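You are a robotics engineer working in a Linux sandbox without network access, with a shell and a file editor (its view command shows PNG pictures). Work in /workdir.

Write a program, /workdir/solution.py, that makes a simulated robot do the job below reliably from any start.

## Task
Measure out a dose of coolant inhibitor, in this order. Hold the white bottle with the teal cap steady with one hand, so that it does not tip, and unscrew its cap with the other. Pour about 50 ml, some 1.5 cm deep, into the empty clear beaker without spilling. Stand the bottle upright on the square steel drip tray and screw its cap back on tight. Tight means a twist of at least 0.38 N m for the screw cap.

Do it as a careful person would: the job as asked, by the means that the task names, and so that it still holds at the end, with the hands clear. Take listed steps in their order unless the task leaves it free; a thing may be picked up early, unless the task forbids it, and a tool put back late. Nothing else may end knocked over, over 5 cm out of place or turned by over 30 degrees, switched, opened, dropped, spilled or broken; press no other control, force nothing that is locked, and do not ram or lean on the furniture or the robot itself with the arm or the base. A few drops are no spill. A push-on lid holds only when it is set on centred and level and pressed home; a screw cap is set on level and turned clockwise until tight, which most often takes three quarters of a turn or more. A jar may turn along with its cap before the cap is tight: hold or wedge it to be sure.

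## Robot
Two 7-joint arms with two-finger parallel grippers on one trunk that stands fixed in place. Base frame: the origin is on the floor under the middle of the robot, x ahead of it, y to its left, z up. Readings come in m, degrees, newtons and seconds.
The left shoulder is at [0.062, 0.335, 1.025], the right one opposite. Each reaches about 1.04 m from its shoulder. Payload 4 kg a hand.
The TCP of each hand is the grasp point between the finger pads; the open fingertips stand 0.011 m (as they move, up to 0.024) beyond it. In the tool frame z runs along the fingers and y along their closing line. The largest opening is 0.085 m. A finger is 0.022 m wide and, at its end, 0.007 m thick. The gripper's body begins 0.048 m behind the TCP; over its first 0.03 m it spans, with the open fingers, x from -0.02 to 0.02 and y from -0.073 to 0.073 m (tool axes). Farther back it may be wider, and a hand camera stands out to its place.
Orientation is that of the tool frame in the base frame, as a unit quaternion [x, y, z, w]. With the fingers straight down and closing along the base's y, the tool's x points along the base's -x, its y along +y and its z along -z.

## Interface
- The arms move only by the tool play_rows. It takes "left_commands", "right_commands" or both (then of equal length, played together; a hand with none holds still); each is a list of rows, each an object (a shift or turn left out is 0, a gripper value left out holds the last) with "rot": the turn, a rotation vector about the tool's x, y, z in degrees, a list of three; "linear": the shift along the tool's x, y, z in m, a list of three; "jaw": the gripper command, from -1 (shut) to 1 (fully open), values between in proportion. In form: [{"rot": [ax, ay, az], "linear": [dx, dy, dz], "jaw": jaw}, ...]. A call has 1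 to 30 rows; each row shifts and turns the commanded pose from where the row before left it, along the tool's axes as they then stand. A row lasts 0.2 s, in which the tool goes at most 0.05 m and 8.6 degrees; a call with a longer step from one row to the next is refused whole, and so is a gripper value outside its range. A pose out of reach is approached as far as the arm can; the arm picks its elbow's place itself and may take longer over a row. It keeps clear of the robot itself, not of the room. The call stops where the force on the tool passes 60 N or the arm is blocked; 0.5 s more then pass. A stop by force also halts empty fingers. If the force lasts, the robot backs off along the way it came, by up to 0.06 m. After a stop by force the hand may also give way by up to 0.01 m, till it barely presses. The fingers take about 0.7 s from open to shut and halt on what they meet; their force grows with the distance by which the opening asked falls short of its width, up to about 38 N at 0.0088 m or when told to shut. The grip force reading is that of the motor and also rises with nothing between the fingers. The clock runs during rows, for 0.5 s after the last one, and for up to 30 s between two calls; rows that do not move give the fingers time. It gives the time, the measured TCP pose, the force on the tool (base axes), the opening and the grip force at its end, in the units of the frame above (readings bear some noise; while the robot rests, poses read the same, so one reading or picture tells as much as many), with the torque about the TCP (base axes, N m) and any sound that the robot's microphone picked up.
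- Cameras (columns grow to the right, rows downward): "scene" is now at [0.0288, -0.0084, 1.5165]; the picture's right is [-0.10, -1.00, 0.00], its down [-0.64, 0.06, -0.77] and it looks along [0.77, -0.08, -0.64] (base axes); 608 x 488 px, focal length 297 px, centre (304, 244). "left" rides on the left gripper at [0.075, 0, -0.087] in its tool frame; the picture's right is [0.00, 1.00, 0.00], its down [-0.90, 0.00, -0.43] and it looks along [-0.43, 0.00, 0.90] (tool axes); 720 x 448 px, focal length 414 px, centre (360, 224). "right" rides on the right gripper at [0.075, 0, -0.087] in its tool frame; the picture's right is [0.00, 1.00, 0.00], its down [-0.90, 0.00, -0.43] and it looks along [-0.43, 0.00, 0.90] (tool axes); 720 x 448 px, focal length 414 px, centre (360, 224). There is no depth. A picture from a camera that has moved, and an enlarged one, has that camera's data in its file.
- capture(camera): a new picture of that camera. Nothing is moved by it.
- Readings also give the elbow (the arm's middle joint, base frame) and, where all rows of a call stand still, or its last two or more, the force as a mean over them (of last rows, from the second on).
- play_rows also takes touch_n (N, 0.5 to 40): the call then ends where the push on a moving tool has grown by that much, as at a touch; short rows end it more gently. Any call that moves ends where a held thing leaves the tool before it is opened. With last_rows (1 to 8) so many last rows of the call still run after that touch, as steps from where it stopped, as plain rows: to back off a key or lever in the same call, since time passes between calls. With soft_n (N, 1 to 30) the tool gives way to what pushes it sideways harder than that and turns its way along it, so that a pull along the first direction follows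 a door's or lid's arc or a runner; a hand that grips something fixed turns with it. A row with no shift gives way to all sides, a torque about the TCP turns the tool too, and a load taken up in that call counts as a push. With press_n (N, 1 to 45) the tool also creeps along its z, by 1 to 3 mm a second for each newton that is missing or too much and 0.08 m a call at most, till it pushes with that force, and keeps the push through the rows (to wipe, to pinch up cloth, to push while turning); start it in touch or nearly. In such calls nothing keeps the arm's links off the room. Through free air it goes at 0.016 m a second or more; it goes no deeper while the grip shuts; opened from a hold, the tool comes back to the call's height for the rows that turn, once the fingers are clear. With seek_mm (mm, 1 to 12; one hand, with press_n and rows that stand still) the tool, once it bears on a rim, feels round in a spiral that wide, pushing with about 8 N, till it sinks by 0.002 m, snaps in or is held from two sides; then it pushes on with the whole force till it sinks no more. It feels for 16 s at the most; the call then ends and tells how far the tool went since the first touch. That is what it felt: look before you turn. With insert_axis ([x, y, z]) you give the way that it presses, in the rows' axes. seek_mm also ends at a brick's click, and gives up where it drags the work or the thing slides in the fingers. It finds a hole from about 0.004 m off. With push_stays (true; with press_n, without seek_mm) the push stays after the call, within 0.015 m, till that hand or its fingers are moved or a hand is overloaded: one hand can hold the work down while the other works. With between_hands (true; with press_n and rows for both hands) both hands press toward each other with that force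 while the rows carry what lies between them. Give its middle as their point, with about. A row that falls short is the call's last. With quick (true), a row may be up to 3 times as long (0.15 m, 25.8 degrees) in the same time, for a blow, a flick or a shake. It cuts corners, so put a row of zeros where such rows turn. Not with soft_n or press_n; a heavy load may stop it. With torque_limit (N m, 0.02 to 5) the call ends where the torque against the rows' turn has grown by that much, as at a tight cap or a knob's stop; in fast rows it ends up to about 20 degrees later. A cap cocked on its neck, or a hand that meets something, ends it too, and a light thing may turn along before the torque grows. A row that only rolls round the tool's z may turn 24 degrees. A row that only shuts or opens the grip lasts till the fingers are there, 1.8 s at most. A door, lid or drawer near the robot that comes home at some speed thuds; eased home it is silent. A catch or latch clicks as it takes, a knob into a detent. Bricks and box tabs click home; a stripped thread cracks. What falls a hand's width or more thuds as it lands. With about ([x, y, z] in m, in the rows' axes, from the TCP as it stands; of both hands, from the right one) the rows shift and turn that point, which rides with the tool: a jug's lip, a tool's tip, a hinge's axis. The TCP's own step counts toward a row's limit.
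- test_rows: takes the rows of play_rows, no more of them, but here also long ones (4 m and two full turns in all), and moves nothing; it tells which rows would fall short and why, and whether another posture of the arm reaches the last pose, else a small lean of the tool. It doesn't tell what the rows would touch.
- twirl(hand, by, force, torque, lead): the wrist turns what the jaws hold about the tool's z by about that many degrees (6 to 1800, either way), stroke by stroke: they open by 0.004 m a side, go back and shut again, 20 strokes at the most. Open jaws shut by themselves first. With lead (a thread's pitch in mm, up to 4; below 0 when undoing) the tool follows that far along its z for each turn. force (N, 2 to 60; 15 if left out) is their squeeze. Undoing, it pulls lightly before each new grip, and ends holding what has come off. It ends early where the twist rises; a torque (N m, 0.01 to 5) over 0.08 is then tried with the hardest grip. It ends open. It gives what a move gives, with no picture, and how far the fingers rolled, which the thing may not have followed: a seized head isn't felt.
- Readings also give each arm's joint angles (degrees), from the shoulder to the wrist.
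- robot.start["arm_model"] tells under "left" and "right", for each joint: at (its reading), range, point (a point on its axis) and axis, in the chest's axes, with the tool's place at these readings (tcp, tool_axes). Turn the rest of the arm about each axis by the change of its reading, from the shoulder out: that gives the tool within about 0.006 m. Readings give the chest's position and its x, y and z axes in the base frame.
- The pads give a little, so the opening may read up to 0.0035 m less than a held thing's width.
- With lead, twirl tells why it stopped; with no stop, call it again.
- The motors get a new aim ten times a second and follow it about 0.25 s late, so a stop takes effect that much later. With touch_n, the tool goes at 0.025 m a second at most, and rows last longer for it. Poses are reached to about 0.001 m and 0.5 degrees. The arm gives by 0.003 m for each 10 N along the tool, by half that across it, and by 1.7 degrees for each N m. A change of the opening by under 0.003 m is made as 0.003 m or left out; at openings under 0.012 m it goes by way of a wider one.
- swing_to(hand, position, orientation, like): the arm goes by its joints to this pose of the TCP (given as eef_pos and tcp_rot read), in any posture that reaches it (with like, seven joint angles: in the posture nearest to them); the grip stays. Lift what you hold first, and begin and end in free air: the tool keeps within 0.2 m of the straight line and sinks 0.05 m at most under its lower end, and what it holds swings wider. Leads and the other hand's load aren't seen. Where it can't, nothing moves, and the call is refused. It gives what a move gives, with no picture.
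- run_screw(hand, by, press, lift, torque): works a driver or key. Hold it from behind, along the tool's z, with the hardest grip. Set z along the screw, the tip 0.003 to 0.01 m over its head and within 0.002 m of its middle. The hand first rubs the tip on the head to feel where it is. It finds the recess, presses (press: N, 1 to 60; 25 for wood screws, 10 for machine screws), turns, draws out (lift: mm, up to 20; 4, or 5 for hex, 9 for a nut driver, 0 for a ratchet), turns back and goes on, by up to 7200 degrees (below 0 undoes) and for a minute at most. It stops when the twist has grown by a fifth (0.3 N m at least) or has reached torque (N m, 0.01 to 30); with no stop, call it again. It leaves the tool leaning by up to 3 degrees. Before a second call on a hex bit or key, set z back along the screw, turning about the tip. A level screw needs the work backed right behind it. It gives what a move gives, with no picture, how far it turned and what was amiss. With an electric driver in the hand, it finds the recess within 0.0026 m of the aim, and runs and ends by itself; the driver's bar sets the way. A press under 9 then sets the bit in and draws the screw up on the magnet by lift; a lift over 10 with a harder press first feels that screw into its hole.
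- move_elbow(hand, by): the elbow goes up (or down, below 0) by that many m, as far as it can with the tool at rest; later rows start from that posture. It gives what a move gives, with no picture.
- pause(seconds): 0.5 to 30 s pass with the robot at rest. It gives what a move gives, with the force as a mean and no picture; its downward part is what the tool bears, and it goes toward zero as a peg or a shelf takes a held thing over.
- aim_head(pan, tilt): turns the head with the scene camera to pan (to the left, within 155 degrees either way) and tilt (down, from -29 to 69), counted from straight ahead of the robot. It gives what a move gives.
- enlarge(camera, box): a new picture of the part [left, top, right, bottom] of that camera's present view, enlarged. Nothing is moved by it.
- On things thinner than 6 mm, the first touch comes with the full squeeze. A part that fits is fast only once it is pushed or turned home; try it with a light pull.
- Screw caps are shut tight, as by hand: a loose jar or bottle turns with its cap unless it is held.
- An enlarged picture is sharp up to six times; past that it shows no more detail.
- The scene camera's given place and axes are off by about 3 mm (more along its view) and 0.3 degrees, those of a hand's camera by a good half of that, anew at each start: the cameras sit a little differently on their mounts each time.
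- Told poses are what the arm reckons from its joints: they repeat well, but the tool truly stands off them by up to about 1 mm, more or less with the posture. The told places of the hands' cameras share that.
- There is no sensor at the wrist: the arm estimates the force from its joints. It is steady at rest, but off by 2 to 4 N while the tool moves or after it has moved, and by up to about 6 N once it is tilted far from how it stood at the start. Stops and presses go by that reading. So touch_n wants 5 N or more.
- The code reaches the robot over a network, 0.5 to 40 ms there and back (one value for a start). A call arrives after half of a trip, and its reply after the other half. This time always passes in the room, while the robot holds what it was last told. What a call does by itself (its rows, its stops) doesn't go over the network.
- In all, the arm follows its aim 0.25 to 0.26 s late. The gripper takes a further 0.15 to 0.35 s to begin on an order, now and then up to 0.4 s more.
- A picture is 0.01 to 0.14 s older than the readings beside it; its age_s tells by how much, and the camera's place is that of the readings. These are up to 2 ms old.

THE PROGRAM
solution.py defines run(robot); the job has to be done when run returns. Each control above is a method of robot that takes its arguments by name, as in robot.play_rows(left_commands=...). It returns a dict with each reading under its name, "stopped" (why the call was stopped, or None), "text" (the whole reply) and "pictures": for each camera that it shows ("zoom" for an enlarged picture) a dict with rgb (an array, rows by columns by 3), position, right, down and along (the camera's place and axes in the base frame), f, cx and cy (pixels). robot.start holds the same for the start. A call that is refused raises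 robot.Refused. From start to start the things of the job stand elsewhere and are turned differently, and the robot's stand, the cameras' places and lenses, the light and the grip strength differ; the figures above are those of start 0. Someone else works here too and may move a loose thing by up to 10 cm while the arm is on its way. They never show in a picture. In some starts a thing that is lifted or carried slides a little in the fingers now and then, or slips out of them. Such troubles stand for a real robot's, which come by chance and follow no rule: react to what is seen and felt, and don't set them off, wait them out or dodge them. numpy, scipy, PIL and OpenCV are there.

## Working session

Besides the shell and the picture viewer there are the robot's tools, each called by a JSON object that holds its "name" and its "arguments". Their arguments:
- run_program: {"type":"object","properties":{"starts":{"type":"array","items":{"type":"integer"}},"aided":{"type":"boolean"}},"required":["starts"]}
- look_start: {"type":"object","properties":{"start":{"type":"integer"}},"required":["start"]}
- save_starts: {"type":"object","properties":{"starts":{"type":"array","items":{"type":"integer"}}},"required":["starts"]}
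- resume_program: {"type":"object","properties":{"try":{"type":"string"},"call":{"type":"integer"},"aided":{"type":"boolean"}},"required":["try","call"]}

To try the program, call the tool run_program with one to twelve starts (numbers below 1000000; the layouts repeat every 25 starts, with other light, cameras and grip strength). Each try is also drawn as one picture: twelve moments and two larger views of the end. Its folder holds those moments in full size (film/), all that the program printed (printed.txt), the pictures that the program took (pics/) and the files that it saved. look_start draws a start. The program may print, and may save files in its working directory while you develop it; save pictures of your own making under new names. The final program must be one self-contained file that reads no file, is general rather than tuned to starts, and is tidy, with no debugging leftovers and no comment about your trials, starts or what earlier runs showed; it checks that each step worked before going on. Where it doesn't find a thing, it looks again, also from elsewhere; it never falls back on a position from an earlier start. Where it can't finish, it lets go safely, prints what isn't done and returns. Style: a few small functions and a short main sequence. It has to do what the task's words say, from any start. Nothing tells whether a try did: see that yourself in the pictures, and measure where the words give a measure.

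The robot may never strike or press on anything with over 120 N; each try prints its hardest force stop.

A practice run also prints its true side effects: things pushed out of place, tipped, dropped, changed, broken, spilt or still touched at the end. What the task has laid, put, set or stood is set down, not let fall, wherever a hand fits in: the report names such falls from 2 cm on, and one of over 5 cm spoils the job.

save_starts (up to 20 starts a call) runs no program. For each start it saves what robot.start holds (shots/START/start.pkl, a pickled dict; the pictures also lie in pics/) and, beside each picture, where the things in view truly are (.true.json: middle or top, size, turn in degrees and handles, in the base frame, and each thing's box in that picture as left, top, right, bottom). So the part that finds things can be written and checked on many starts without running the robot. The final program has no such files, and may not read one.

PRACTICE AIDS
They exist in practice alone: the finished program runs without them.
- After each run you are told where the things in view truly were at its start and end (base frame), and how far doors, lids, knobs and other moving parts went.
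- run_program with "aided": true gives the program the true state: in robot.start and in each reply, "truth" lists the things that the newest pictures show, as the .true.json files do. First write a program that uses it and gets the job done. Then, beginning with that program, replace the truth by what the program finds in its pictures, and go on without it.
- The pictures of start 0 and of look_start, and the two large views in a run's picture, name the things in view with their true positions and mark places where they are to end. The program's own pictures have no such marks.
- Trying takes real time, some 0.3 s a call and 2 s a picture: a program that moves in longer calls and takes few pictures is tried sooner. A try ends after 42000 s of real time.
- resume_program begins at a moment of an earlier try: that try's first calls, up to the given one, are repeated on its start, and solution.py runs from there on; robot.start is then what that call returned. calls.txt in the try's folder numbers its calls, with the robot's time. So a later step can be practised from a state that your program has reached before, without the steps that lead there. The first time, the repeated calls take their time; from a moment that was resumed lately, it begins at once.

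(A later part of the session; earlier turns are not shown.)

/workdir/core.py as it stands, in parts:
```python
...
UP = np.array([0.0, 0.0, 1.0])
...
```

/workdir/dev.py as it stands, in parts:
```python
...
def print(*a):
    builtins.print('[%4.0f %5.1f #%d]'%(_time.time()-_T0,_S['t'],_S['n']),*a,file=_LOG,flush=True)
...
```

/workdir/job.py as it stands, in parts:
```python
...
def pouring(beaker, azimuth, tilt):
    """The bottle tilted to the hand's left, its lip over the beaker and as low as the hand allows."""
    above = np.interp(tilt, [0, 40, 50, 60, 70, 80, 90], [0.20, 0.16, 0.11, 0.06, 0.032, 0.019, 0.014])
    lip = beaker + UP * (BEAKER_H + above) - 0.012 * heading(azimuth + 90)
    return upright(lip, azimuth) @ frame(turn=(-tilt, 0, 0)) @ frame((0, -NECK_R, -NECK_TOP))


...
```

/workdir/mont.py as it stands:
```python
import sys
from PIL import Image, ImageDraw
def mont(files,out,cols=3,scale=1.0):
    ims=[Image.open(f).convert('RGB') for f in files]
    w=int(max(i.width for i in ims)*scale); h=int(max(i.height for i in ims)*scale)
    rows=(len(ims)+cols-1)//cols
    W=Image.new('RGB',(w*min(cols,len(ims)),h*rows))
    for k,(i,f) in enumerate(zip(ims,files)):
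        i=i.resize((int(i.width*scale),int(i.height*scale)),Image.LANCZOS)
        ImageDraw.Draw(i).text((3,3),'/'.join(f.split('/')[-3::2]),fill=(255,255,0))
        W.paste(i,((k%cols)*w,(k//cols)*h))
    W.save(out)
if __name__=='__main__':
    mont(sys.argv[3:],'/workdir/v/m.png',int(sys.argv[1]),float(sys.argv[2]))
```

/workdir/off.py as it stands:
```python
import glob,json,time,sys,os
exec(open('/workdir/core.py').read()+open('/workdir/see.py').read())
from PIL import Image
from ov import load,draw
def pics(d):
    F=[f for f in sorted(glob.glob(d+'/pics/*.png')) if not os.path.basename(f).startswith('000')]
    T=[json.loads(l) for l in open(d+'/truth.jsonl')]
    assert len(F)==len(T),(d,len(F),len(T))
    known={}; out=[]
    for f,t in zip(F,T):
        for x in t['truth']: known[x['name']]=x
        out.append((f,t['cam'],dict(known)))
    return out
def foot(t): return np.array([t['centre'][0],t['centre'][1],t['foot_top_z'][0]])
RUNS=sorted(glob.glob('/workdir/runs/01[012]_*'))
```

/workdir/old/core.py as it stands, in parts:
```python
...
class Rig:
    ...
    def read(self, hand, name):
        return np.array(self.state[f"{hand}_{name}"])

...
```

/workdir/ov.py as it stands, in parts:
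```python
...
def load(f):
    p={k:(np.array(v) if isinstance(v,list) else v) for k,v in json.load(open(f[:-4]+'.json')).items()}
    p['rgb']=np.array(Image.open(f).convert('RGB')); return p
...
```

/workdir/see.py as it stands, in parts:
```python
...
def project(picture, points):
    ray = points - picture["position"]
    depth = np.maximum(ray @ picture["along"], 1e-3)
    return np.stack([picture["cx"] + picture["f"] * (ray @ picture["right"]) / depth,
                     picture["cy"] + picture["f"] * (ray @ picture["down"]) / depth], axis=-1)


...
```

```bash
cd /workdir && cp solution.py old/solution_014.py; cut -c1-220 runs/014_start4/log.txt
```

```text
[   0   0.0 #0] == look round
[  24  17.1 #5] fit_tray [459.0, -28.0, 867.0] q0.29 moved  err 
[  26  17.1 #7] fit_tray [743.0, 336.0, 867.0] q0.97 moved  err 
[  26  17.1 #7] == take hold of the bottle
[  28  17.1 #8] fit_beaker [780.0, -108.0, 860.0] q0.97 moved  err [2.2, 0.3, 0.0]
[  29  17.1 #9] fit_bottle [656.0, 6.0, 860.0] q0.86 moved  err [0.5, 1.1, 0.0]
[  29  17.1 #10] way_in 45
[  37  23.3 #12] fit_bottle [654.0, 2.0, 860.0] q0.78 moved [-2.9, -4.6, 0.0] err [-2.4, -3.5, 0.0]
[  41  25.1 #14] fit_bottle [653.0, 1.0, 860.0] q0.87 moved [-0.4, -0.4, 0.0] err [-2.8, -3.9, 0.0]
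[  44  26.2 #16] fit_bottle [654.0, 2.0, 860.0] q0.91 moved [0.5, 0.6, 0.0] err [-2.3, -3.2, 0.0]
[  46  27.3 #18] fit_bottle [654.0, 1.0, 860.0] q0.92 moved [0.0, -0.4, 0.0] err [-2.3, -3.6, 0.0]
[  53  30.0 #20] close_in True r [654.7, 2.0, 860.1] az45.0 F[1.7, -0.6, -1.0] T[0.09, 0.41, 0.48] w0.0652 q[-1, 56, -26, 116, 28, -60, 14]
[  53  30.0 #20] == bring it in reach of both hands
[  53  30.0 #20] == unscrew the cap
[  54  30.0 #21] stroke_ends [-77.  19.]
[  66  34.9 #23] fit_cap [656.0, 6.0, 863.0] q0.87 moved [0.9, 4.1, 2.8] err [-1.4, 0.1, 2.8]
[  73  38.2 #25] fit_cap [656.0, 7.0, 864.0] q0.95 moved [1.6, 4.7, 3.9] err [-0.7, 0.7, 3.9]
[  73  38.2 #25] sight_cap [656.2, 6.1, 860.0] camerr [1.2, -0.2, -3.2]
[  86  44.6 #29] twist l [656.5, 6.4, 861.2] az19.1 F[1.0, 2.1, -0.2] T[-0.02, 0.0, -0.02] w0.0464 q[39, 40, -2, 58, 30, 68, -68] | R F[1.5, 0.2, 1.6] T[0.13, 0.14, 0.84]
          cap-b [0.0, 0.0, 1.0] yaw 141.0/45.0 tilt 0/0 bz 0.86
[ 106  54.0 #34] twist l [656.3, 5.7, 862.6] az18.8 F[-0.3, 0.0, -3.1] T[0.05, 0.05, -0.05] w0.0468 q[38, 40, -3, 58, 29, 68, -67] | R F[0.9, 1.0, 2.0] T[0.12, 0.14, 0.73]
          cap-b [0.0, 0.0, 3.0] yaw -123.0/45.0 tilt 0/0 bz 0.86
[ 131  63.8 #39] twist l [654.8, 5.9, 863.3] az18.8 F[1.3, 1.0, -0.6] T[0.01, 0.08, 0.04] w0.0464 q[38, 40, -3, 57, 29, 69, -67] | R F[1.9, 0.9, 1.2] T[0.23, 0.33, 0.64]
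          cap-b [0.0, 0.0, 4.0] yaw -27.0/45.0 tilt 0/0 bz 0.86
[ 155  73.2 #44] twist l [656.1, 6.3, 865.1] az18.3 F[0.8, -0.2, -0.6] T[0.04, 0.11, 0.08] w0.0464 q[39, 40, -3, 58, 30, 68, -67] | R F[0.6, 0.6, 1.5] T[0.19, 0.33, 0.56]
          cap-b [-1.0, 0.0, 6.0] yaw 69.0/45.0 tilt 0/0 bz 0.86
[ 164  77.2 #48] fit_cap [600.0, -13.0, 896.0] q0.86 moved [0.1, 0.6, 0.2] err [-0.3, 0.2, 0.5]
[ 164  77.2 #48] fit_neck [656.0, 6.0, 860.0] q0.98 moved [0.2, 0.0, 0.0] err [-0.5, 0.1, 0.0]
[ 174  82.5 #49] == pour the dose
[ 190  87.5 #56] fit_beaker [726.0, -38.0, 860.0] q0.02 moved [-54.6, 69.8, 0.0] err [-52.3, 70.1, 0.0]
[ 206  93.9 #58] fit_beaker [780.0, -108.0, 860.0] q0.98 moved  err [2.0, 0.4, 0.0]
[ 224 100.3 #62] fit_neck [787.0, -140.0, 984.0] q0.91 moved [8.7, 0.8, 0.0] err [4.1, -0.8, -0.2]
[ 224 100.3 #62] trim_head [2.0, 2.0, 3.3]
[ 231 102.7 #64] fit_beaker [773.0, -109.0, 860.0] q0.98 moved [-6.7, -1.4, 0.0] err [-4.7, -1.0, 0.0]
[ 231 102.7 #64] line_up az 0 r [779.2, -244.4, 998.8] az-0.2 F[1.9, 2.0, -4.3] T[-0.21, -0.04, -0.14] w0.0652 q[17, 40, -6, 106, -35, -55, 63]
[ 235 104.5 #68] liquid_depth 0.0 wet False tilt 52.1
[ 240 106.0 #70] liquid_depth 0.0 wet False tilt 54.2
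[ 243 107.5 #72] liquid_depth 0.0 wet False tilt 56.0
[ 245 108.2 #74] liquid_depth 0.0 wet False tilt 58.0
[ 247 109.0 #76] liquid_depth 0.0 wet False tilt 59.7
[ 250 109.9 #78] liquid_depth 0.0 wet False tilt 61.9
[ 252 110.7 #80] liquid_depth 0.0 wet False tilt 64.1
[ 254 111.4 #82] liquid_depth 0.0 wet False tilt 66.2
[ 257 112.2 #84] liquid_depth 0.0 wet False tilt 67.9
[ 259 113.0 #86] liquid_depth 0.0 wet False tilt 70.0
[ 261 113.7 #88] liquid_depth 0.0 wet False tilt 72.2
[ 263 114.5 #90] liquid_depth 0.0 wet False tilt 73.6
[ 290 115.2 #92] liquid_depth 0.0 wet False tilt 75.9
[ 353 116.0 #94] liquid_depth 0.0 wet False tilt 78.2
[ 412 116.8 #96] liquid_depth 0.0 wet False tilt 80.1
[ 467 117.5 #98] liquid_depth 0.0 wet False tilt 81.6
[ 534 118.3 #100] liquid_depth 0.0 wet False tilt 84.3
[ 613 119.0 #102] liquid_depth 0.0 wet True tilt 86.1
[ 705 119.8 #104] liquid_depth 0.0 wet True tilt 86.7
[ 793 120.6 #106] liquid_depth 0.0 wet True tilt 88.1
[ 907 121.5 #108] liquid_depth 12.0 wet True tilt 89.0
[1082 123.6 #110] liquid_depth 14.5 wet True tilt 50.3
[1091 126.2 #111] The dose stands 14 mm deep.
[1091 126.2 #111] == stand the bottle on the tray
[1093 126.2 #112] fit_tray [738.0, 333.0, 867.0] q0.97 moved [-5.2, -2.6, 0.0] err [-1.8, 0.1, 7.0]
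[1093 126.2 #113] way_in 60
[1110 132.3 #115] fit_tray [735.0, 334.0, 867.0] q0.87 moved [-3.3, 0.9, 0.0] err [-5.1, 1.0, 7.0]
[1116 133.2 #117] fit_held_bottle q0.25
[1116 133.2 #117] grip_is_good False slide [-0.9, -0.6, 0.0] lean 0.5 err [3.5, 4.2, 24.2]
[1134 139.5 #118]    ! play_rows stopped in row 28 (right hand): the force on the tool changed by as much as was asked; the commanded pose now  []
[1134 139.5 #118] lower True dz 27.8
[1143 141.5 #121] fit_bottle [712.0, 305.0, 867.0] q0.96 moved [-0.9, -3.0, 0.0] err [-1.6, -3.5, -1.0]
[1151 143.5 #123] close_in True r [713.7, 308.1, 867.1] az59.9 F[0.2, 1.7, -0.6] T[-0.1, 0.49, 0.4] w0.0652 q[16, 79, -55, 63, 30, -17, 29]
[1151 143.5 #123] == screw the cap on tight
[1151 143.5 #124] stroke_ends [-50.  46.]
[1171 148.1 #127] fit_cap [670.0, 264.0, 901.0] q0.85 moved [-1.1, -1.6, -0.8] err [-0.1, -0.5, 2.4]
[1171 148.1 #127] fit_neck [713.0, 310.0, 867.0] q0.96 moved [-0.2, 1.9, 0.0] err [-0.5, 1.0, -1.0]
[1188 152.3 #129]    ! play_rows stopped in row 8 (left hand): the force on the tool changed by as much as was asked; the commanded pose now li []
[1196 154.6 #132] fit_cap [672.0, 266.0, 901.0] q0.85 moved [0.6, -0.5, 0.0] err [-0.8, 0.1, 2.3]
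[1196 154.6 #132] fit_neck [713.0, 310.0, 867.0] q0.96 moved [-0.5, 2.4, 0.0] err [-0.8, 0.5, -1.0]
[1211 158.6 #134]    ! play_rows stopped in row 8 (left hand): the force on the tool changed by as much as was asked; the commanded pose now li []
[1222 160.9 #137] fit_cap [673.0, 265.0, 902.0] q0.85 moved [0.6, 0.0, 0.0] err [-0.4, 0.5, 1.9]
[1222 160.9 #137] fit_neck [713.0, 310.0, 867.0] q0.96 moved [-0.2, 2.1, 0.0] err [-0.5, 0.2, -1.0]
[1236 164.8 #139]    ! play_rows stopped in row 7 (left hand): the force on the tool changed by as much as was asked; the commanded pose now li []
[1249 167.2 #142] fit_cap [672.0, 264.0, 901.0] q0.82 moved [-0.3, -0.7, -0.4] err [-0.3, -0.6, 2.1]
[1249 167.2 #142] fit_neck [714.0, 310.0, 867.0] q0.97 moved [-0.1, 2.0, 0.0] err [-0.4, 0.1, -1.0]
[1262 171.2 #144]    ! play_rows stopped in row 8 (left hand): the force on the tool changed by as much as was asked; the commanded pose now li []
[1265 172.3 #145] seat_cap RAISED Unfinished('the cap does not go onto the neck')
[1265 172.3 #145] Stopped, as the cap does not go onto the neck. Not done: screw the cap on tight.
```

```bash
cd /workdir && cut -c1-200 runs/014_start17/log.txt | grep -v "^ *cap-b" | head -120; cat ov.py; ls runs/014_start17/pics | head -100 | tr '\n' ' '
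```

```text
[   0   0.0 #0] == look round
[  28  17.3 #7] fit_tray [677.0, 489.0, 867.0] q0.96 moved  err [3.6, 7.4, 7.0]
[  28  17.3 #7] == take hold of the bottle
[  31  17.3 #9] fit_beaker [606.0, -261.0, 860.0] q0.89 moved  err [2.0, 1.4, 0.0]
[  32  17.3 #10] fit_bottle [621.0, 203.0, 860.0] q0.88 moved  err [2.5, 4.8, 0.0]
[  32  17.3 #11] way_in 60
[  42  24.6 #13] fit_bottle [621.0, 201.0, 860.0] q0.75 moved [-0.2, -1.4, 0.0] err [2.2, 3.5, 0.0]
[  45  26.6 #15] fit_bottle [621.0, 201.0, 860.0] q0.96 moved [-0.5, -0.8, 0.0] err [1.7, 2.7, 0.0]
[  48  27.7 #17] fit_bottle [621.0, 201.0, 860.0] q0.95 moved [-0.1, 0.3, 0.0] err [1.6, 3.0, 0.0]
[  50  28.9 #19] fit_bottle [621.0, 201.0, 860.0] q0.94 moved [0.1, 0.3, 0.0] err [1.7, 3.2, 0.0]
[  55  30.9 #21] close_in True r [621.1, 200.8, 860.1] az60.2 F[-0.9, -2.3, -2.9] T[0.62, -0.37, 0.11] w0.0653 q[15, 61, -29, 97, 32, -46, 10]
[  55  30.9 #21] == bring it in reach of both hands
[  55  30.9 #21] == unscrew the cap
[  56  30.9 #22] stroke_ends [-61.  35.]
[  65  34.6 #24] fit_cap [619.0, 197.0, 864.0] q0.87 moved [-2.5, -3.7, 3.9] err [-0.4, -0.9, 3.9]
[  72  38.0 #26] fit_cap [619.0, 199.0, 862.0] q0.85 moved [-2.2, -1.7, 2.2] err [-0.1, 1.1, 2.2]
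[  72  38.0 #26] sight_cap [619.6, 198.0, 860.0] camerr [0.4, 0.1, -3.3]
[  85  44.1 #30] twist l [620.7, 198.5, 863.3] az34.7 F[1.8, 3.7, 1.0] T[-0.24, -0.35, -0.19] w0.0464 q[45, 27, 28, 83, 15, 56, -63] | R F[-1.9, -3.0, -1.8] T[0.81, -0.24, 0.27]
[ 105  53.6 #35] twist l [619.3, 198.0, 863.6] az34.9 F[-0.4, 2.6, 0.2] T[-0.75, -0.09, -0.16] w0.0467 q[44, 27, 28, 83, 14, 56, -63] | R F[-2.1, -1.7, -2.3] T[0.98, -0.26, 0.06]
[ 131  63.4 #40] twist l [620.0, 198.8, 864.1] az34.3 F[0.6, 1.2, 1.8] T[0.03, -0.12, -0.13] w0.0464 q[45, 27, 28, 84, 15, 55, -63] | R F[-1.5, -1.6, -2.7] T[0.83, -0.33, 0.22]
[ 154  72.7 #45] twist l [620.3, 198.7, 865.5] az35.0 F[1.7, 1.4, -1.7] T[-0.03, -0.04, -0.16] w0.0464 q[42, 27, 24, 83, 18, 57, -65] | R F[-0.4, -1.3, -2.0] T[0.69, -0.1, 0.15]
[ 163  76.7 #49] fit_cap [569.0, 164.0, 895.0] q0.82 moved [-0.2, -1.1, -0.5] err [1.1, 0.3, 1.5]
[ 163  76.7 #49] fit_neck [620.0, 199.0, 860.0] q0.96 moved [0.4, 1.4, 0.0] err [1.0, 1.4, 0.0]
[ 171  81.0 #50] == pour the dose
[ 175  82.7 #52] grip_is_good True slide [0.4, -0.4, -13.7] lean 0.4 err [2.0, 2.0, 0.2]
[ 180  84.8 #54] grip_is_good True slide [-0.1, -0.1, -13.5] lean 0.7 err [1.4, 2.3, 0.8]
[ 185  86.5 #56] grip_is_good True slide [3.5, 0.0, -13.9] lean -1.1 err [2.1, 2.9, 0.1]
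[ 186  86.5 #57] fit_beaker [606.0, -261.0, 860.0] q0.73 moved [-0.2, -0.1, 0.0] err [1.7, 1.3, 0.0]
[ 201  92.4 #60] fit_held_bottle q0.47
[ 201  92.4 #60] grip_is_good False slide [3.5, 0.0, -13.9] lean -1.1 err [4.9, -0.2, 4.0]
[ 202  92.4 #61] fit_neck [629.0, -308.0, 985.0] q0.24 moved [22.9, -15.6, 0.0] err [27.7, -15.9, 4.0]
[ 202  92.4 #61] trim_head [0.0, 0.0, 0.0]
[ 208  95.0 #63] fit_beaker [606.0, -261.0, 860.0] q0.97 moved [-0.1, 0.2, 0.0] err [1.6, 1.5, 0.0]
[ 208  95.0 #63] line_up az 0 r [606.3, -397.2, 996.7] az0.3 F[-2.4, -2.5, -8.3] T[0.18, -0.93, 0.25] w0.0653 q[3, 24, -2, 143, -12, -68, 44]
[ 214  96.8 #67] liquid_depth 0.0 wet False tilt 51.9
[ 217  97.6 #69] liquid_depth 0.0 wet False tilt 54.1
[ 220  98.4 #71] liquid_depth 0.0 wet False tilt 55.9
[ 222  99.2 #73] liquid_depth 0.0 wet False tilt 58.0
[ 225 100.0 #75] liquid_depth 0.0 wet False tilt 60.1
[ 228 100.7 #77] liquid_depth 0.0 wet False tilt 62.0
[ 231 101.5 #79] liquid_depth 0.0 wet False tilt 63.8
[ 233 102.3 #81] liquid_depth 0.0 wet False tilt 66.0
[ 235 103.0 #83] liquid_depth 0.0 wet False tilt 68.1
[ 237 103.8 #85] liquid_depth 0.0 wet False tilt 69.9
[ 240 104.6 #87] liquid_depth 0.0 wet False tilt 72.1
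[ 257 105.4 #89] liquid_depth 0.0 wet False tilt 74.3
[ 304 106.1 #91] liquid_depth 0.0 wet False tilt 75.6
[ 365 106.9 #93] liquid_depth 0.0 wet False tilt 78.4
[ 426 107.7 #95] liquid_depth 0.0 wet False tilt 79.7
[ 487 108.5 #97] liquid_depth 0.0 wet False tilt 81.9
[ 554 109.2 #99] liquid_depth 0.0 wet False tilt 84.2
[ 635 110.0 #101] liquid_depth 0.0 wet False tilt 85.9
[ 736 110.8 #103] liquid_depth 0.0 wet True tilt 88.1
[ 836 111.6 #105] liquid_depth 0.0 wet True tilt 89.1
[ 933 112.3 #107] liquid_depth 16.0 wet True tilt 89.8
[1114 114.5 #109] liquid_depth 17.5 wet True tilt 50.3
[1123 117.1 #110] The dose stands 18 mm deep.
[1123 117.1 #110] == stand the bottle on the tray
[1124 117.1 #111] fit_tray [677.0, 488.0, 867.0] q0.95 moved [0.0, -0.9, 0.0] err [3.6, 6.5, 7.0]
[1125 117.1 #112] way_in 70
[1157 126.0 #115] fit_tray [676.0, 488.0, 867.0] q0.88 moved [-0.9, 0.0, 0.0] err [2.7, 6.5, 7.0]
[1163 127.0 #117] fit_held_bottle q0.24
[1163 127.0 #117] grip_is_good False slide [3.5, 0.0, -13.9] lean -1.1 err [2.7, 7.0, 11.7]
[1187 133.9 #118]    ! play_rows stopped in row 30 (right hand): the force on the tool changed by as much as was asked; the commanded pose now  []
[1187 133.9 #118] lower True dz 13.9
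[1196 136.5 #121] fit_bottle [655.0, 460.0, 867.0] q0.93 moved [-1.1, -0.1, 0.0] err [1.5, 3.3, -1.0]
[1206 139.6 #123] close_in True r [656.4, 459.5, 865.5] az69.7 F[0.2, -1.5, -2.5] T[0.41, -0.1, 0.22] w0.0653 q[33, 91, -75, 32, 8, 6, 71]
[1206 139.6 #123] == screw the cap on tight
[1207 139.6 #124] stroke_ends [-36.  60.]
[1225 143.7 #127] fit_cap [623.0, 403.0, 907.0] q0.48 moved [-3.0, -3.8, 5.8] err [0.4, 1.5, 2.9]
[1225 143.7 #127] fit_neck [656.0, 459.0, 867.0] q0.94 moved [-0.8, -0.3, 0.0] err [0.7, 2.2, -2.0]
[1239 147.5 #129]    ! play_rows stopped in row 7 (left hand): the force on the tool changed by as much as was asked; the commanded pose now li []
[1249 149.6 #132] fit_cap [626.0, 407.0, 900.0] q0.48 moved [-0.5, -0.4, -1.7] err [1.1, 1.2, 1.3]
[1249 149.6 #132] fit_neck [656.0, 459.0, 867.0] q0.94 moved [-0.8, -0.5, 0.0] err [0.7, 2.0, -1.0]
[1265 154.6 #134]    ! play_rows stopped in row 13 (left hand): the force on the tool changed by as much as was asked; the commanded pose now l []
[1270 156.0 #136] seat_cap l [659.8, 464.5, 865.6] az59.3 F[0.5, 2.3, 0.5] T[-0.4, 0.06, -0.18] w0.0688 q[29, 37, 53, 76, -8, 58, -45] | R F[1.2, -1.0, -2.0] T[0.58, 0.04, 0.44]
[1303 165.3 #140] twist l [656.2, 459.7, 868.8] az-36.1 F[1.3, -0.2, 0.1] T[-0.12, -0.9, 0.05] w0.0464 q[-23, 30, 4, 75, -32, 64, 74] | R F[-1.5, -1.7, -0.2] T[0.59, -0.11, 0.47]
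[1347 178.5 #145] twist l [656.9, 458.8, 869.4] az-36.0 F[-0.9, -0.5, -2.9] T[-0.12, -0.53, -0.06] w0.0464 q[-17, 30, 14, 75, -38, 66, 78] | R F[0.6, -1.5, 0.1] T[0.64, -0.16, 0.2]
[1393 191.2 #149]    ! play_rows stopped in row 22 (left hand): the torque grew by the amount asked; the commanded pose is now the measured one []
[1395 191.2 #150] twist l [657.2, 459.4, 866.7] az-18.5 F[0.5, 0.1, 0.1] T[-0.13, -0.3, -0.1] w0.0467 q[-7, 26, 24, 84, -38, 55, 63] | R F[-0.5, -2.2, -2.0] T[0.61, -0.19, 0.31]
[1414 198.4 #154]    ! play_rows stopped in row 3 (left hand): the torque grew by the amount asked; the commanded pose is now the measured one []
[1415 198.4 #155] twist l [657.4, 457.9, 867.5] az55.9 F[1.4, 0.4, 0.4] T[-0.29, 0.07, -0.03] w0.0467 q[35, 40, 66, 79, -21, 57, -32] | R F[0.0, -0.6, -1.9] T[0.61, 0.07, 0.11]
import json, numpy as np, cv2
from PIL import Image
def load(f):
    p={k:(np.array(v) if isinstance(v,list) else v) for k,v in json.load(open(f[:-4]+'.json')).items()}
    p['rgb']=np.array(Image.open(f).convert('RGB')); return p
def project(pic,P):
    d=np.asarray(P,float)-pic['position']; z=d@pic['along']
    return np.stack([pic['cx']+pic['f']*(d@pic['right'])/z,pic['cy']+pic['f']*(d@pic['down'])/z],-1)
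def circ(c,r,z,n=120):
    a=np.linspace(0,2*np.pi,n); return np.c_[c[0]+r*np.cos(a),c[1]+r*np.sin(a),np.full(n,z)]
def draw(pic,curves,box,k=3,col=(255,0,255)):
    im=cv2.resize(pic['rgb'][box[1]:box[3],box[0]:box[2]],None,fx=k,fy=k,interpolation=cv2.INTER_CUBIC)
    for c in curves:
        uv=(project(pic,c)-box[:2])*k
        for u in uv[::2]: cv2.circle(im,tuple(np.round(u).astype(int)),1,col,-1)
    return im
000_left.json 000_left.png 000_right.json 000_right.png 000_scene.json 000_scene.png 006_scene.json 006_scene.png 007_zoom.json 007_zoom.png 008_zoom.json 008_zoom.png 009_zoom.json 009_zoom.png 010_zoom.json 010_zoom.png 011_zoom.json 011_zoom.png 012_zoom.json 012_zoom.png 016_right.json 016_right.png 018_right.json 018_right.png 020_right.json 020_right.png 022_right.json 022_right.png 025_right.json 025_right.png 028_left.json 028_left.png 031_left.json 031_left.png 036_left.json 036_left.png 042_left.json 042_left.png 048_left.json 048_left.png 055_left.json 055_left.png 059_left.json 059_left.png 063_right.json 063_right.png 065_right.json 065_right.png 068_right.json 068_right.png 069_zoom.json 069_zoom.png 073_right.json 073_right.png 074_zoom.json 074_zoom.png 076_zoom.json 076_zoom.png 078_zoom.json 078_zoom.png 080_zoom.json 080_zoom.png 083_zoom.json 083_zoom.png 085_zoom.json 085_zoom.png 087_zoom.json 087_zoom.png 089_zoom.json 089_zoom.png 091_zoom.json 091_zoom.png 093_zoom.json 093_zoom.png 095_zoom.json 095_zoom.png 098_zoom.json 098_zoom.png 100_zoom.json 100_zoom.png 102_zoom.json 102_zoom.png 104_zoom.json 104_zoom.png 106_zoom.json 106_zoom.png 108_zoom.json 108_zoom.png 110_zoom.json 110_zoom.png 112_zoom.json 112_zoom.png 115_zoom.json 115_zoom.png 117_zoom.json 117_zoom.png 119_zoom.json 119_zoom.png 121_zoom.json 121_zoom.png 
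```

```bash
cd /workdir && P=runs/014_start17/pics; ls $P | grep png | tr '\n' ' ' | cut -c700-; python mont.py 3 0.75 $P/025_right.png $P/063_right.png $P/073_right.png $P/074_zoom.png $P/080_zoom.png $P/119_zoom.png $P/121_zoom.png $P/123_zoom.png $(ls $P/*right.png | tail -3 | head -1)
```

```text
g 133_zoom.png 135_right.png 140_right.png 142_right.png 147_left.png 152_left.png 157_left.png 162_left.png 168_left.png 174_left.png 179_left.png 
```

View /workdir/v/m.png

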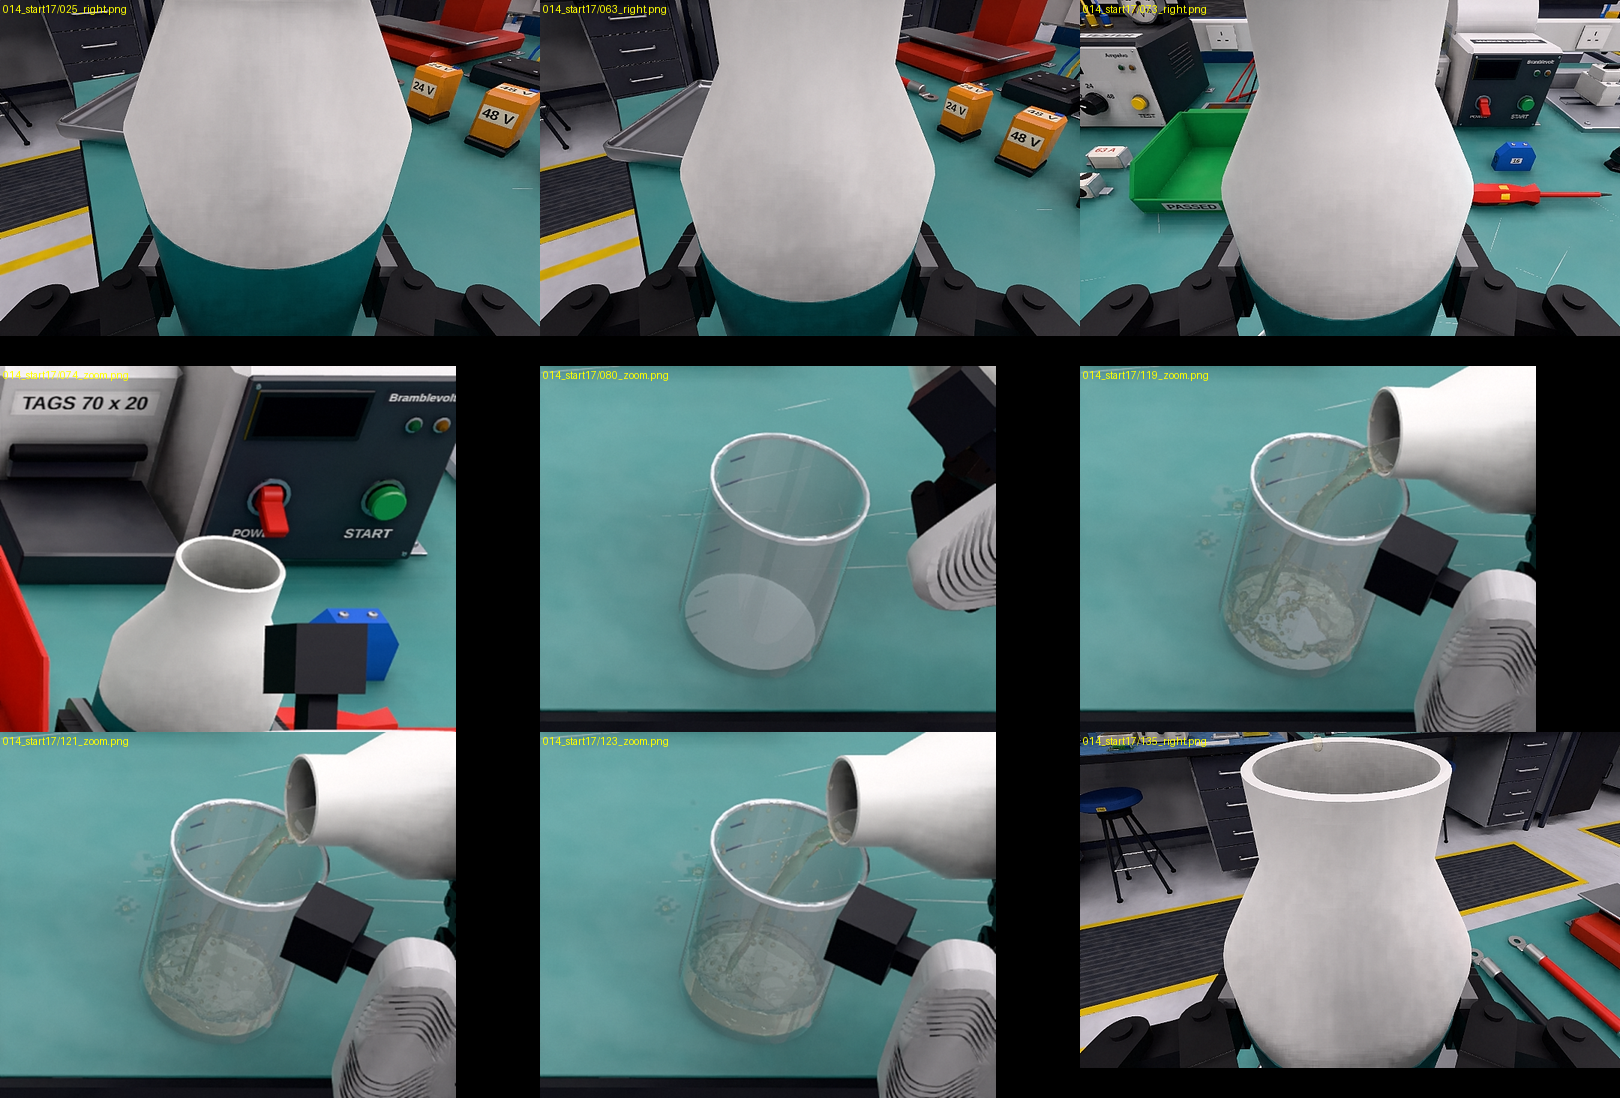

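```bash
cd /workdir && head -c 1500 runs/014_start4/calls.txt; echo; sed -n 100,104p runs/014_start4/calls.txt | cut -c1-400; tail -1 runs/014_start4/truth.jsonl | cut -c1-1500; ls runs/014_start4
```

```text
1 5.7 s swing_to
2 15.9 s swing_to
3 17.1 s aim_head
4 17.1 s capture
5 17.2 s enlarge
6 17.4 s enlarge
7 17.7 s enlarge
8 18.0 s enlarge
9 18.4 s enlarge
10 18.6 s test_rows
11 23.3 s play_rows
12 23.3 s capture
13 25.1 s play_rows
14 25.1 s capture
15 26.2 s play_rows
16 26.2 s capture
17 27.3 s play_rows
18 27.3 s capture
19 30.0 s play_rows
20 30.0 s capture
21 30.1 s test_rows
22 34.9 s play_rows
23 34.9 s capture
24 38.2 s play_rows
25 38.2 s capture
26 39.4 s play_rows
27 41.4 s play_rows
28 44.6 s play_rows
29 44.6 s capture
30 45.7 s play_rows
31 49.0 s play_rows
32 50.9 s play_rows
33 54.0 s play_rows
34 54.0 s capture
35 55.3 s play_rows
36 58.8 s play_rows
37 60.6 s play_rows
38 63.8 s play_rows
39 63.8 s capture
40 64.9 s play_rows
41 68.2 s play_rows
42 70.1 s play_rows
43 73.2 s play_rows
44 73.2 s capture
45 75.2 s play_rows
46 76.3 s play_rows
47 77.2 s play_rows
48 77.2 s capture
49 82.5 s play_rows
50 84.2 s play_rows
51 84.2 s capture
52 85.9 s play_rows
53 85.9 s capture
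54 87.5 s play_rows
55 87.6 s capture
56 87.7 s enlarge
57 93.9 s play_rows
58 93.9 s enlarge
59 94.2 s test_rows
60 100.3 s play_rows
61 100.3 s capture
62 100.5 s enlarge
63 102.7 s play_rows
64 102.7 s enlarge
65 103.7 s play_rows
66 103.7 s enlarge
67 104.5 s play_rows
68 104.5 s enlarge
69 106.0 s play_rows
70 106.0 s enlarge
71 107.5 s play_rows
72 107.5 s enlarge
73 108.2 s play_rows
74 108.3 s enlarge
75 109.0 s play_rows
76 109.0 s enlarge
77 109.9 s play_rows
78 109.9 s enlarge

100 118.3 s enlarge
101 119.0 s play_rows
102 119.1 s enlarge
103 119.8 s play_rows
104 119.8 s enlarge
{"n": 142, "cam": "left", "truth": [{"name": "inhibitor bottle", "centre": [0.714, 0.31, 0.953], "size": [0.068, 0.066, 0.17], "yaw": 59.0, "tilt": 0, "foot_top_z": [0.868, 1.038]}, {"name": "clean beaker", "centre": [0.778, -0.108, 0.908], "size": [0.068, 0.067, 0.095], "yaw": -144.0, "tilt": 0, "foot_top_z": [0.86, 0.955]}, {"name": "drip tray", "top": [0.74, 0.333, 0.867], "size": [0.14, 0.14], "yaw": 34.0}, {"name": "screw cap", "centre": [0.672, 0.265, 1.068], "size": [0.047, 0.047, 0.016], "yaw": 96.0, "tilt": 8, "foot_top_z": [1.056, 1.08]}, {"name": "drip tray", "centre": [0.74, 0.333, 0.869], "size": [0.2, 0.2, 0.018], "yaw": 34.0, "tilt": 0, "foot_top_z": [0.86, 0.878]}]}
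calls.txt
film
film.png
log.txt
pics
printed.txt
solution.py
truth.jsonl
```

```bash
cd /workdir && cat > a1.py <<'E'
from off import *
import re
for s in (4,17,20,22,10,12,3):
    d='runs/014_start%d'%s; log=open(d+'/log.txt').read()
    T={}
    for l in open(d+'/truth.jsonl'):
        t=json.loads(l); T[t['n']]={x['name']:x for x in t['truth']}
    bk=[l for l in log.split('\n') if 'fit_beaker' in l]
    lu=re.search(r'#(\d+)\] line_up az (-?\d+)',log); az=int(lu.group(2))
    b=[l for l in bk if '#%s]'%lu.group(1) in l][0]
    beaker=np.array(eval(re.search(r'fit_beaker (\[.*?\])',b).group(1)))/1e3
    print('== start',s,'az',az)
    for l in log.split('\n'):
        if 'grip_is_good' in l or 'lower' in l: print('   ',l[:130])
    out=[]
    for m in re.finditer(r'#(\d+)\] liquid_depth (\S+) wet (\S+) tilt (\S+)',log):
        n=int(m.group(1)); tilt=float(m.group(4))
        t=T.get(n,{}).get('inhibitor bottle')
        if not t: continue
        P=pouring(beaker,az,tilt) if 'pouring' in globals() else None
        if P is None:
            exec(open('job.py').read()); P=pouring(beaker,az,tilt)
        c=np.linalg.inv(P)@np.r_[t['centre'],1]
        out.append('%.0f:(%.0f,%.0f,%.0f)t%s'%(tilt,*(1e3*(c[:3]-[0,0,.085])),t['tilt']))
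    print(' '.join(out))
E
python a1.py
```

```text
== start 4 az 0
    [1116 133.2 #117] grip_is_good False slide [-0.9, -0.6, 0.0] lean 0.5 err [3.5, 4.2, 24.2]
    [1134 139.5 #118] lower True dz 27.8
52:(3,0,-6)t52 54:(2,1,-7)t54 56:(2,1,-5)t56 58:(2,1,-7)t58 60:(2,1,-7)t60 62:(1,1,-6)t62 64:(3,1,-7)t64 66:(3,0,-6)t66 68:(2,1,-8)t68 70:(2,-1,-6)t70 72:(2,1,-5)t72 74:(2,1,-6)t74 76:(2,1,-6)t76 78:(3,0,-6)t78 80:(1,1,-6)t80 82:(3,-0,-7)t82 84:(2,1,-7)t84 86:(2,2,-6)t86 87:(1,-1,-6)t87 88:(2,-0,-6)t88 89:(2,1,-7)t89 50:(2,0,-5)t50
== start 17 az 0
    [ 175  82.7 #52] grip_is_good True slide [0.4, -0.4, -13.7] lean 0.4 err [2.0, 2.0, 0.2]
    [ 180  84.8 #54] grip_is_good True slide [-0.1, -0.1, -13.5] lean 0.7 err [1.4, 2.3, 0.8]
    [ 185  86.5 #56] grip_is_good True slide [3.5, 0.0, -13.9] lean -1.1 err [2.1, 2.9, 0.1]
    [ 201  92.4 #60] grip_is_good False slide [3.5, 0.0, -13.9] lean -1.1 err [4.9, -0.2, 4.0]
    [1163 127.0 #117] grip_is_good False slide [3.5, 0.0, -13.9] lean -1.1 err [2.7, 7.0, 11.7]
    [1187 133.9 #118] lower True dz 13.9
52:(-4,1,-3)t52 54:(-5,1,-4)t54 56:(-6,1,-5)t56 58:(-5,-0,-2)t58 60:(-5,-0,-4)t60 62:(-5,1,-3)t62 64:(-5,-0,-4)t64 66:(-5,0,-4)t66 68:(-5,0,-3)t68 70:(-5,1,-4)t70 72:(-5,0,-3)t72 74:(-5,1,-4)t74 76:(-5,-1,-4)t76 78:(-5,1,-4)t78 80:(-5,0,-3)t80 82:(-5,-1,-4)t82 84:(-5,1,-4)t84 86:(-5,-0,-3)t86 88:(-5,-0,-4)t88 89:(-5,0,-3)t89 90:(-5,-0,-4)t90 50:(-5,0,-2)t50
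== start 20 az 0
    [ 180  82.0 #51] grip_is_good True slide [0.2, 0.3, 1.1] lean 0.2 err [-0.2, -0.5, 1.0]
    [ 190  85.6 #55] grip_is_good True slide [-0.1, 0.3, 1.1] lean 0.4 err [-0.3, -0.1, 1.1]
    [ 227 101.3 #62] grip_is_good True slide [1.1, -0.6, -5.3] lean -4.1 err [-0.5, -1.3, 1.0]
    [1535 140.2 #138] grip_is_good False slide [1.1, -0.6, -5.3] lean -4.1 err [2.8, 3.6, 13.3]
    [1555 147.1 #139] lower True dz 16.0
52:(0,0,-1)t52 54:(1,1,-2)t54 56:(0,1,-2)t56 58:(1,-0,0)t58 60:(1,1,-1)t60 62:(0,1,-1)t62 64:(0,-0,-1)t64 66:(0,1,-2)t66 68:(1,1,-1)t68 69:(0,1,-1)t69 70:(1,1,-1)t70 71:(1,0,-1)t71 72:(0,0,-0)t72 73:(1,2,-2)t73 74:(0,0,-1)t74 75:(1,2,-1)t75 76:(0,0,0)t76 77:(1,1,-2)t77 78:(0,0,-1)t78 79:(0,2,-0)t79 80:(0,-0,-1)t80 81:(0,-0,-1)t81 82:(0,1,-1)t82 83:(0,1,-1)t83 84:(1,0,-0)t84 85:(0,1,-2)t85 86:(1,0,0)t86 87:(0,1,-1)t87 88:(1,0,-0)t88 89:(0,1,-2)t89 90:(0,1,-1)t90 50:(1,1,-2)t50
== start 22 az 0
    [  90  42.6 #34] lower True dz 0.7
    [ 241 102.8 #70] grip_is_good True slide [1.0, -0.4, -10.8] lean 0.2 err [0.9, 0.6, 0.6]
    [ 247 104.7 #72] grip_is_good True slide [3.0, -0.4, -10.6] lean -0.7 err [1.2, 1.0, 0.6]
    [ 253 106.4 #74] grip_is_good True slide [1.9, -0.4, -10.9] lean -0.2 err [0.7, 0.7, 0.2]
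    [ 278 116.0 #81] grip_is_good False slide [17.5, -0.7, -11.0] lean -11.0 err [3.2, -1.1, 5.1]
    [1499 155.9 #140] grip_is_good False slide [17.5, -0.7, -11.0] lean -11.0 err [7.4, 7.9, 14.1]
    [1520 162.8 #141] lower True dz 16.1
52:(-3,2,-5)t53 54:(-5,1,-5)t54 56:(-4,-0,-4)t57 58:(-4,1,-5)t58 60:(-4,2,-5)t60 62:(-4,0,-4)t63 64:(-5,0,-4)t64 66:(-4,0,-4)t66 68:(-4,-0,-5)t68 70:(-4,1,-5)t70 72:(-4,1,-4)t72 74:(-5,0,-5)t74 76:(-5,1,-5)t76 78:(-4,1,-5)t78 80:(-5,0,-4)t80 82:(-4,-1,-5)t82 84:(-4,1,-4)t84 86:(-4,0,-5)t86 87:(-4,0,-5)t87 88:(-5,0,-5)t88 88:(-5,0,-4)t88 88:(-5,0,-4)t88 50:(-8,1,-7)t50
== start 10 az 0
    [ 108  50.9 #36] grip_is_good False slide [2.2, 0.4, -15.8] lean -4.8 err [0.4, -0.2, -0.3]
    [ 125  57.7 #37] lower True dz -0.8
    [ 267 116.0 #73] grip_is_good True slide [2.5, -0.3, -11.6] lean -0.2 err [-0.2, -0.5, -1.1]
    [ 272 118.0 #75] grip_is_good True slide [3.4, -0.1, -11.6] lean -0.7 err [0.1, -0.7, -0.1]
    [ 278 119.7 #77] grip_is_good True slide [2.6, -0.2, -11.8] lean -0.2 err [0.0, -0.4, -0.3]
    [ 307 131.1 #84] grip_is_good True slide [3.7, 0.4, -11.6] lean -0.7 err [0.5, 0.3, -0.8]
    [1241 165.2 #141] grip_is_good False slide [3.3, -0.6, -18.4] lean -2.9 err [1.0, -0.1, -0.3]
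    [1266 173.0 #143] lower True dz 0.3
52:(0,-0,0)t52 54:(0,-2,1)t55 56:(0,-0,1)t56 58:(0,1,0)t58 60:(-1,0,0)t60 62:(1,0,0)t62 64:(-1,-1,2)t64 66:(0,0,-0)t66 68:(1,-1,2)t68 70:(0,-0,-0)t70 72:(0,-1,0)t72 74:(0,-1,2)t74 76:(0,-0,-1)t76 78:(0,-0,1)t78 80:(0,0,1)t80 82:(0,-1,0)t82 84:(1,-0,-0)t84 86:(0,-1,1)t86 88:(0,0,1)t88 89:(0,-1,0)t89 89:(0,-1,0)t89 50:(-1,-0,2)t50
== start 12 az 0
    [ 115  53.4 #36] lower True dz 0.3
    [1483 167.2 #144] lower True dz 0.4
52:(-3,-0,1)t52 54:(-3,0,0)t54 56:(-3,0,-1)t56 58:(-4,-1,2)t59 60:(-3,1,-1)t60 62:(-4,-0,1)t62 64:(-3,-0,2)t64 66:(-3,1,-1)t66 68:(-3,1,1)t68 70:(-4,-0,1)t70 72:(-3,0,-0)t72 74:(-3,-0,0)t74 76:(-4,-1,1)t76 78:(-3,0,0)t78 80:(-4,1,1)t81 82:(-2,-1,0)t82 84:(-3,1,0)t84 86:(-3,-0,0)t86 87:(-3,0,1)t87 88:(-3,0,1)t88 88:(-3,0,1)t88 88:(-3,0,1)t88 50:(-3,-1,1)t50
== start 3 az 0
    [  93  47.2 #34] grip_is_good True slide [1.3, 0.4, -5.8] lean -2.7 err [1.1, 0.4, -0.1]
    [  96  48.7 #36] grip_is_good True slide [0.5, 0.4, -6.3] lean -2.3 err [0.4, 1.0, -0.5]
    [ 103  52.1 #38] lower True dz -0.7
    [ 245 111.4 #74] grip_is_good True slide [1.2, -0.4, 2.7] lean 0.2 err [0.3, -1.1, -0.1]
    [ 248 112.8 #76] grip_is_good True slide [1.0, -0.2, 2.6] lean 0.2 err [0.0, -1.0, -0.6]
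    [ 252 114.5 #78] grip_is_good True slide [1.1, -0.2, 3.0] lean 0.2 err [-0.2, -0.4, 0.1]
    [ 275 124.9 #84] grip_is_good True slide [5.0, -0.4, -4.6] lean -3.4 err [1.2, -1.1, 0.6]
    [1342 157.3 #141] grip_is_good True slide [4.0, -0.1, -11.0] lean -5.2 err [-0.1, -1.1, 0.3]
    [1348 158.8 #143] grip_is_good True slide [4.7, -0.3, -11.1] lean -5.4 err [0.2, -0.6, -0.1]
    [1362 162.4 #145] lower True dz 0.7
52:(-1,1,-0)t52 54:(0,-0,1)t54 56:(-1,1,-1)t56 58:(-1,1,2)t58 60:(-1,1,-1)t60 62:(-1,1,0)t62 64:(-1,1,1)t64 66:(-1,2,0)t66 68:(-1,-0,0)t68 70:(-1,1,-1)t70 72:(-1,0,-0)t72 74:(-1,1,1)t74 76:(-1,-0,-1)t76 78:(-1,1,1)t78 80:(-1,0,0)t80 82:(-1,1,-0)t82 84:(-1,-0,1)t84 86:(-1,1,0)t86 87:(-1,0,1)t87 88:(-1,0,1)t88 88:(-1,1,1)t88 50:(-1,-0,-0)t50
```

```bash
cd /workdir && cat > a2.py <<'E'
from off import *
import re
exec(open('job.py').read())
def pourpics(d):
    log=open(d+'/log.txt').read()
    F=[f for f in sorted(glob.glob(d+'/pics/*.png')) if not os.path.basename(f).startswith('000')]
    C=[l.split() for l in open(d+'/calls.txt')]
    N=[int(c[0]) for c in C if c[3] in('capture','enlarge')]; TT={int(c[0]):float(c[1]) for c in C}
    assert len(N)==len(F),(len(N),len(F))
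    pic=dict(zip(N,F))
    lu=re.search(r'#(\d+)\] line_up az (-?\d+)',log)
    b=[l for l in log.split('\n') if 'fit_beaker' in l and '#%s]'%lu.group(1) in l][0]
    beaker=np.array(eval(re.search(r'fit_beaker (\[.*?\])',b).group(1)))/1e3
    err=np.array(eval(re.findall(r'trim_head (\[.*?\])',log)[-1]))/1e3
    L=[(int(m.group(1)),float(m.group(2)),m.group(3),float(m.group(4))) for m in re.finditer(r'#(\d+)\] liquid_depth (\S+) wet (\S+) tilt (\S+)',log)]
    def ld(n):
        p=load(pic[n]); p['position']=p['position']-err; return p
    return beaker,ld,L,TT,pic
if __name__=='__main__':
    rows=[]
    for s in map(int,sys.argv[1:]):
        d='runs/014_start%d'%s
        beaker,ld,L,TT,pic=pourpics(d)
        row=[]
        for n,dep,wet,tilt in L[-7:]:
            p=ld(n); c=project(p,beaker+0.06*UP).astype(int)
            im=np.ascontiguousarray(cv2.getRectSubPix(p['rgb'],(280,400),(float(c[0]),float(c[1]))))
            cv2.putText(im,'%d t%.1f %.1f d%.1f %s'%(s,TT[n],tilt,dep,wet[0]),(2,14),0,0.45,(255,255,0),1)
            row.append(im)
        rows.append(np.hstack(row))
    Image.fromarray(np.vstack(rows)).save('v/m.png')
E
python a2.py 2 4 5 7
```

```text
(no output)
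```

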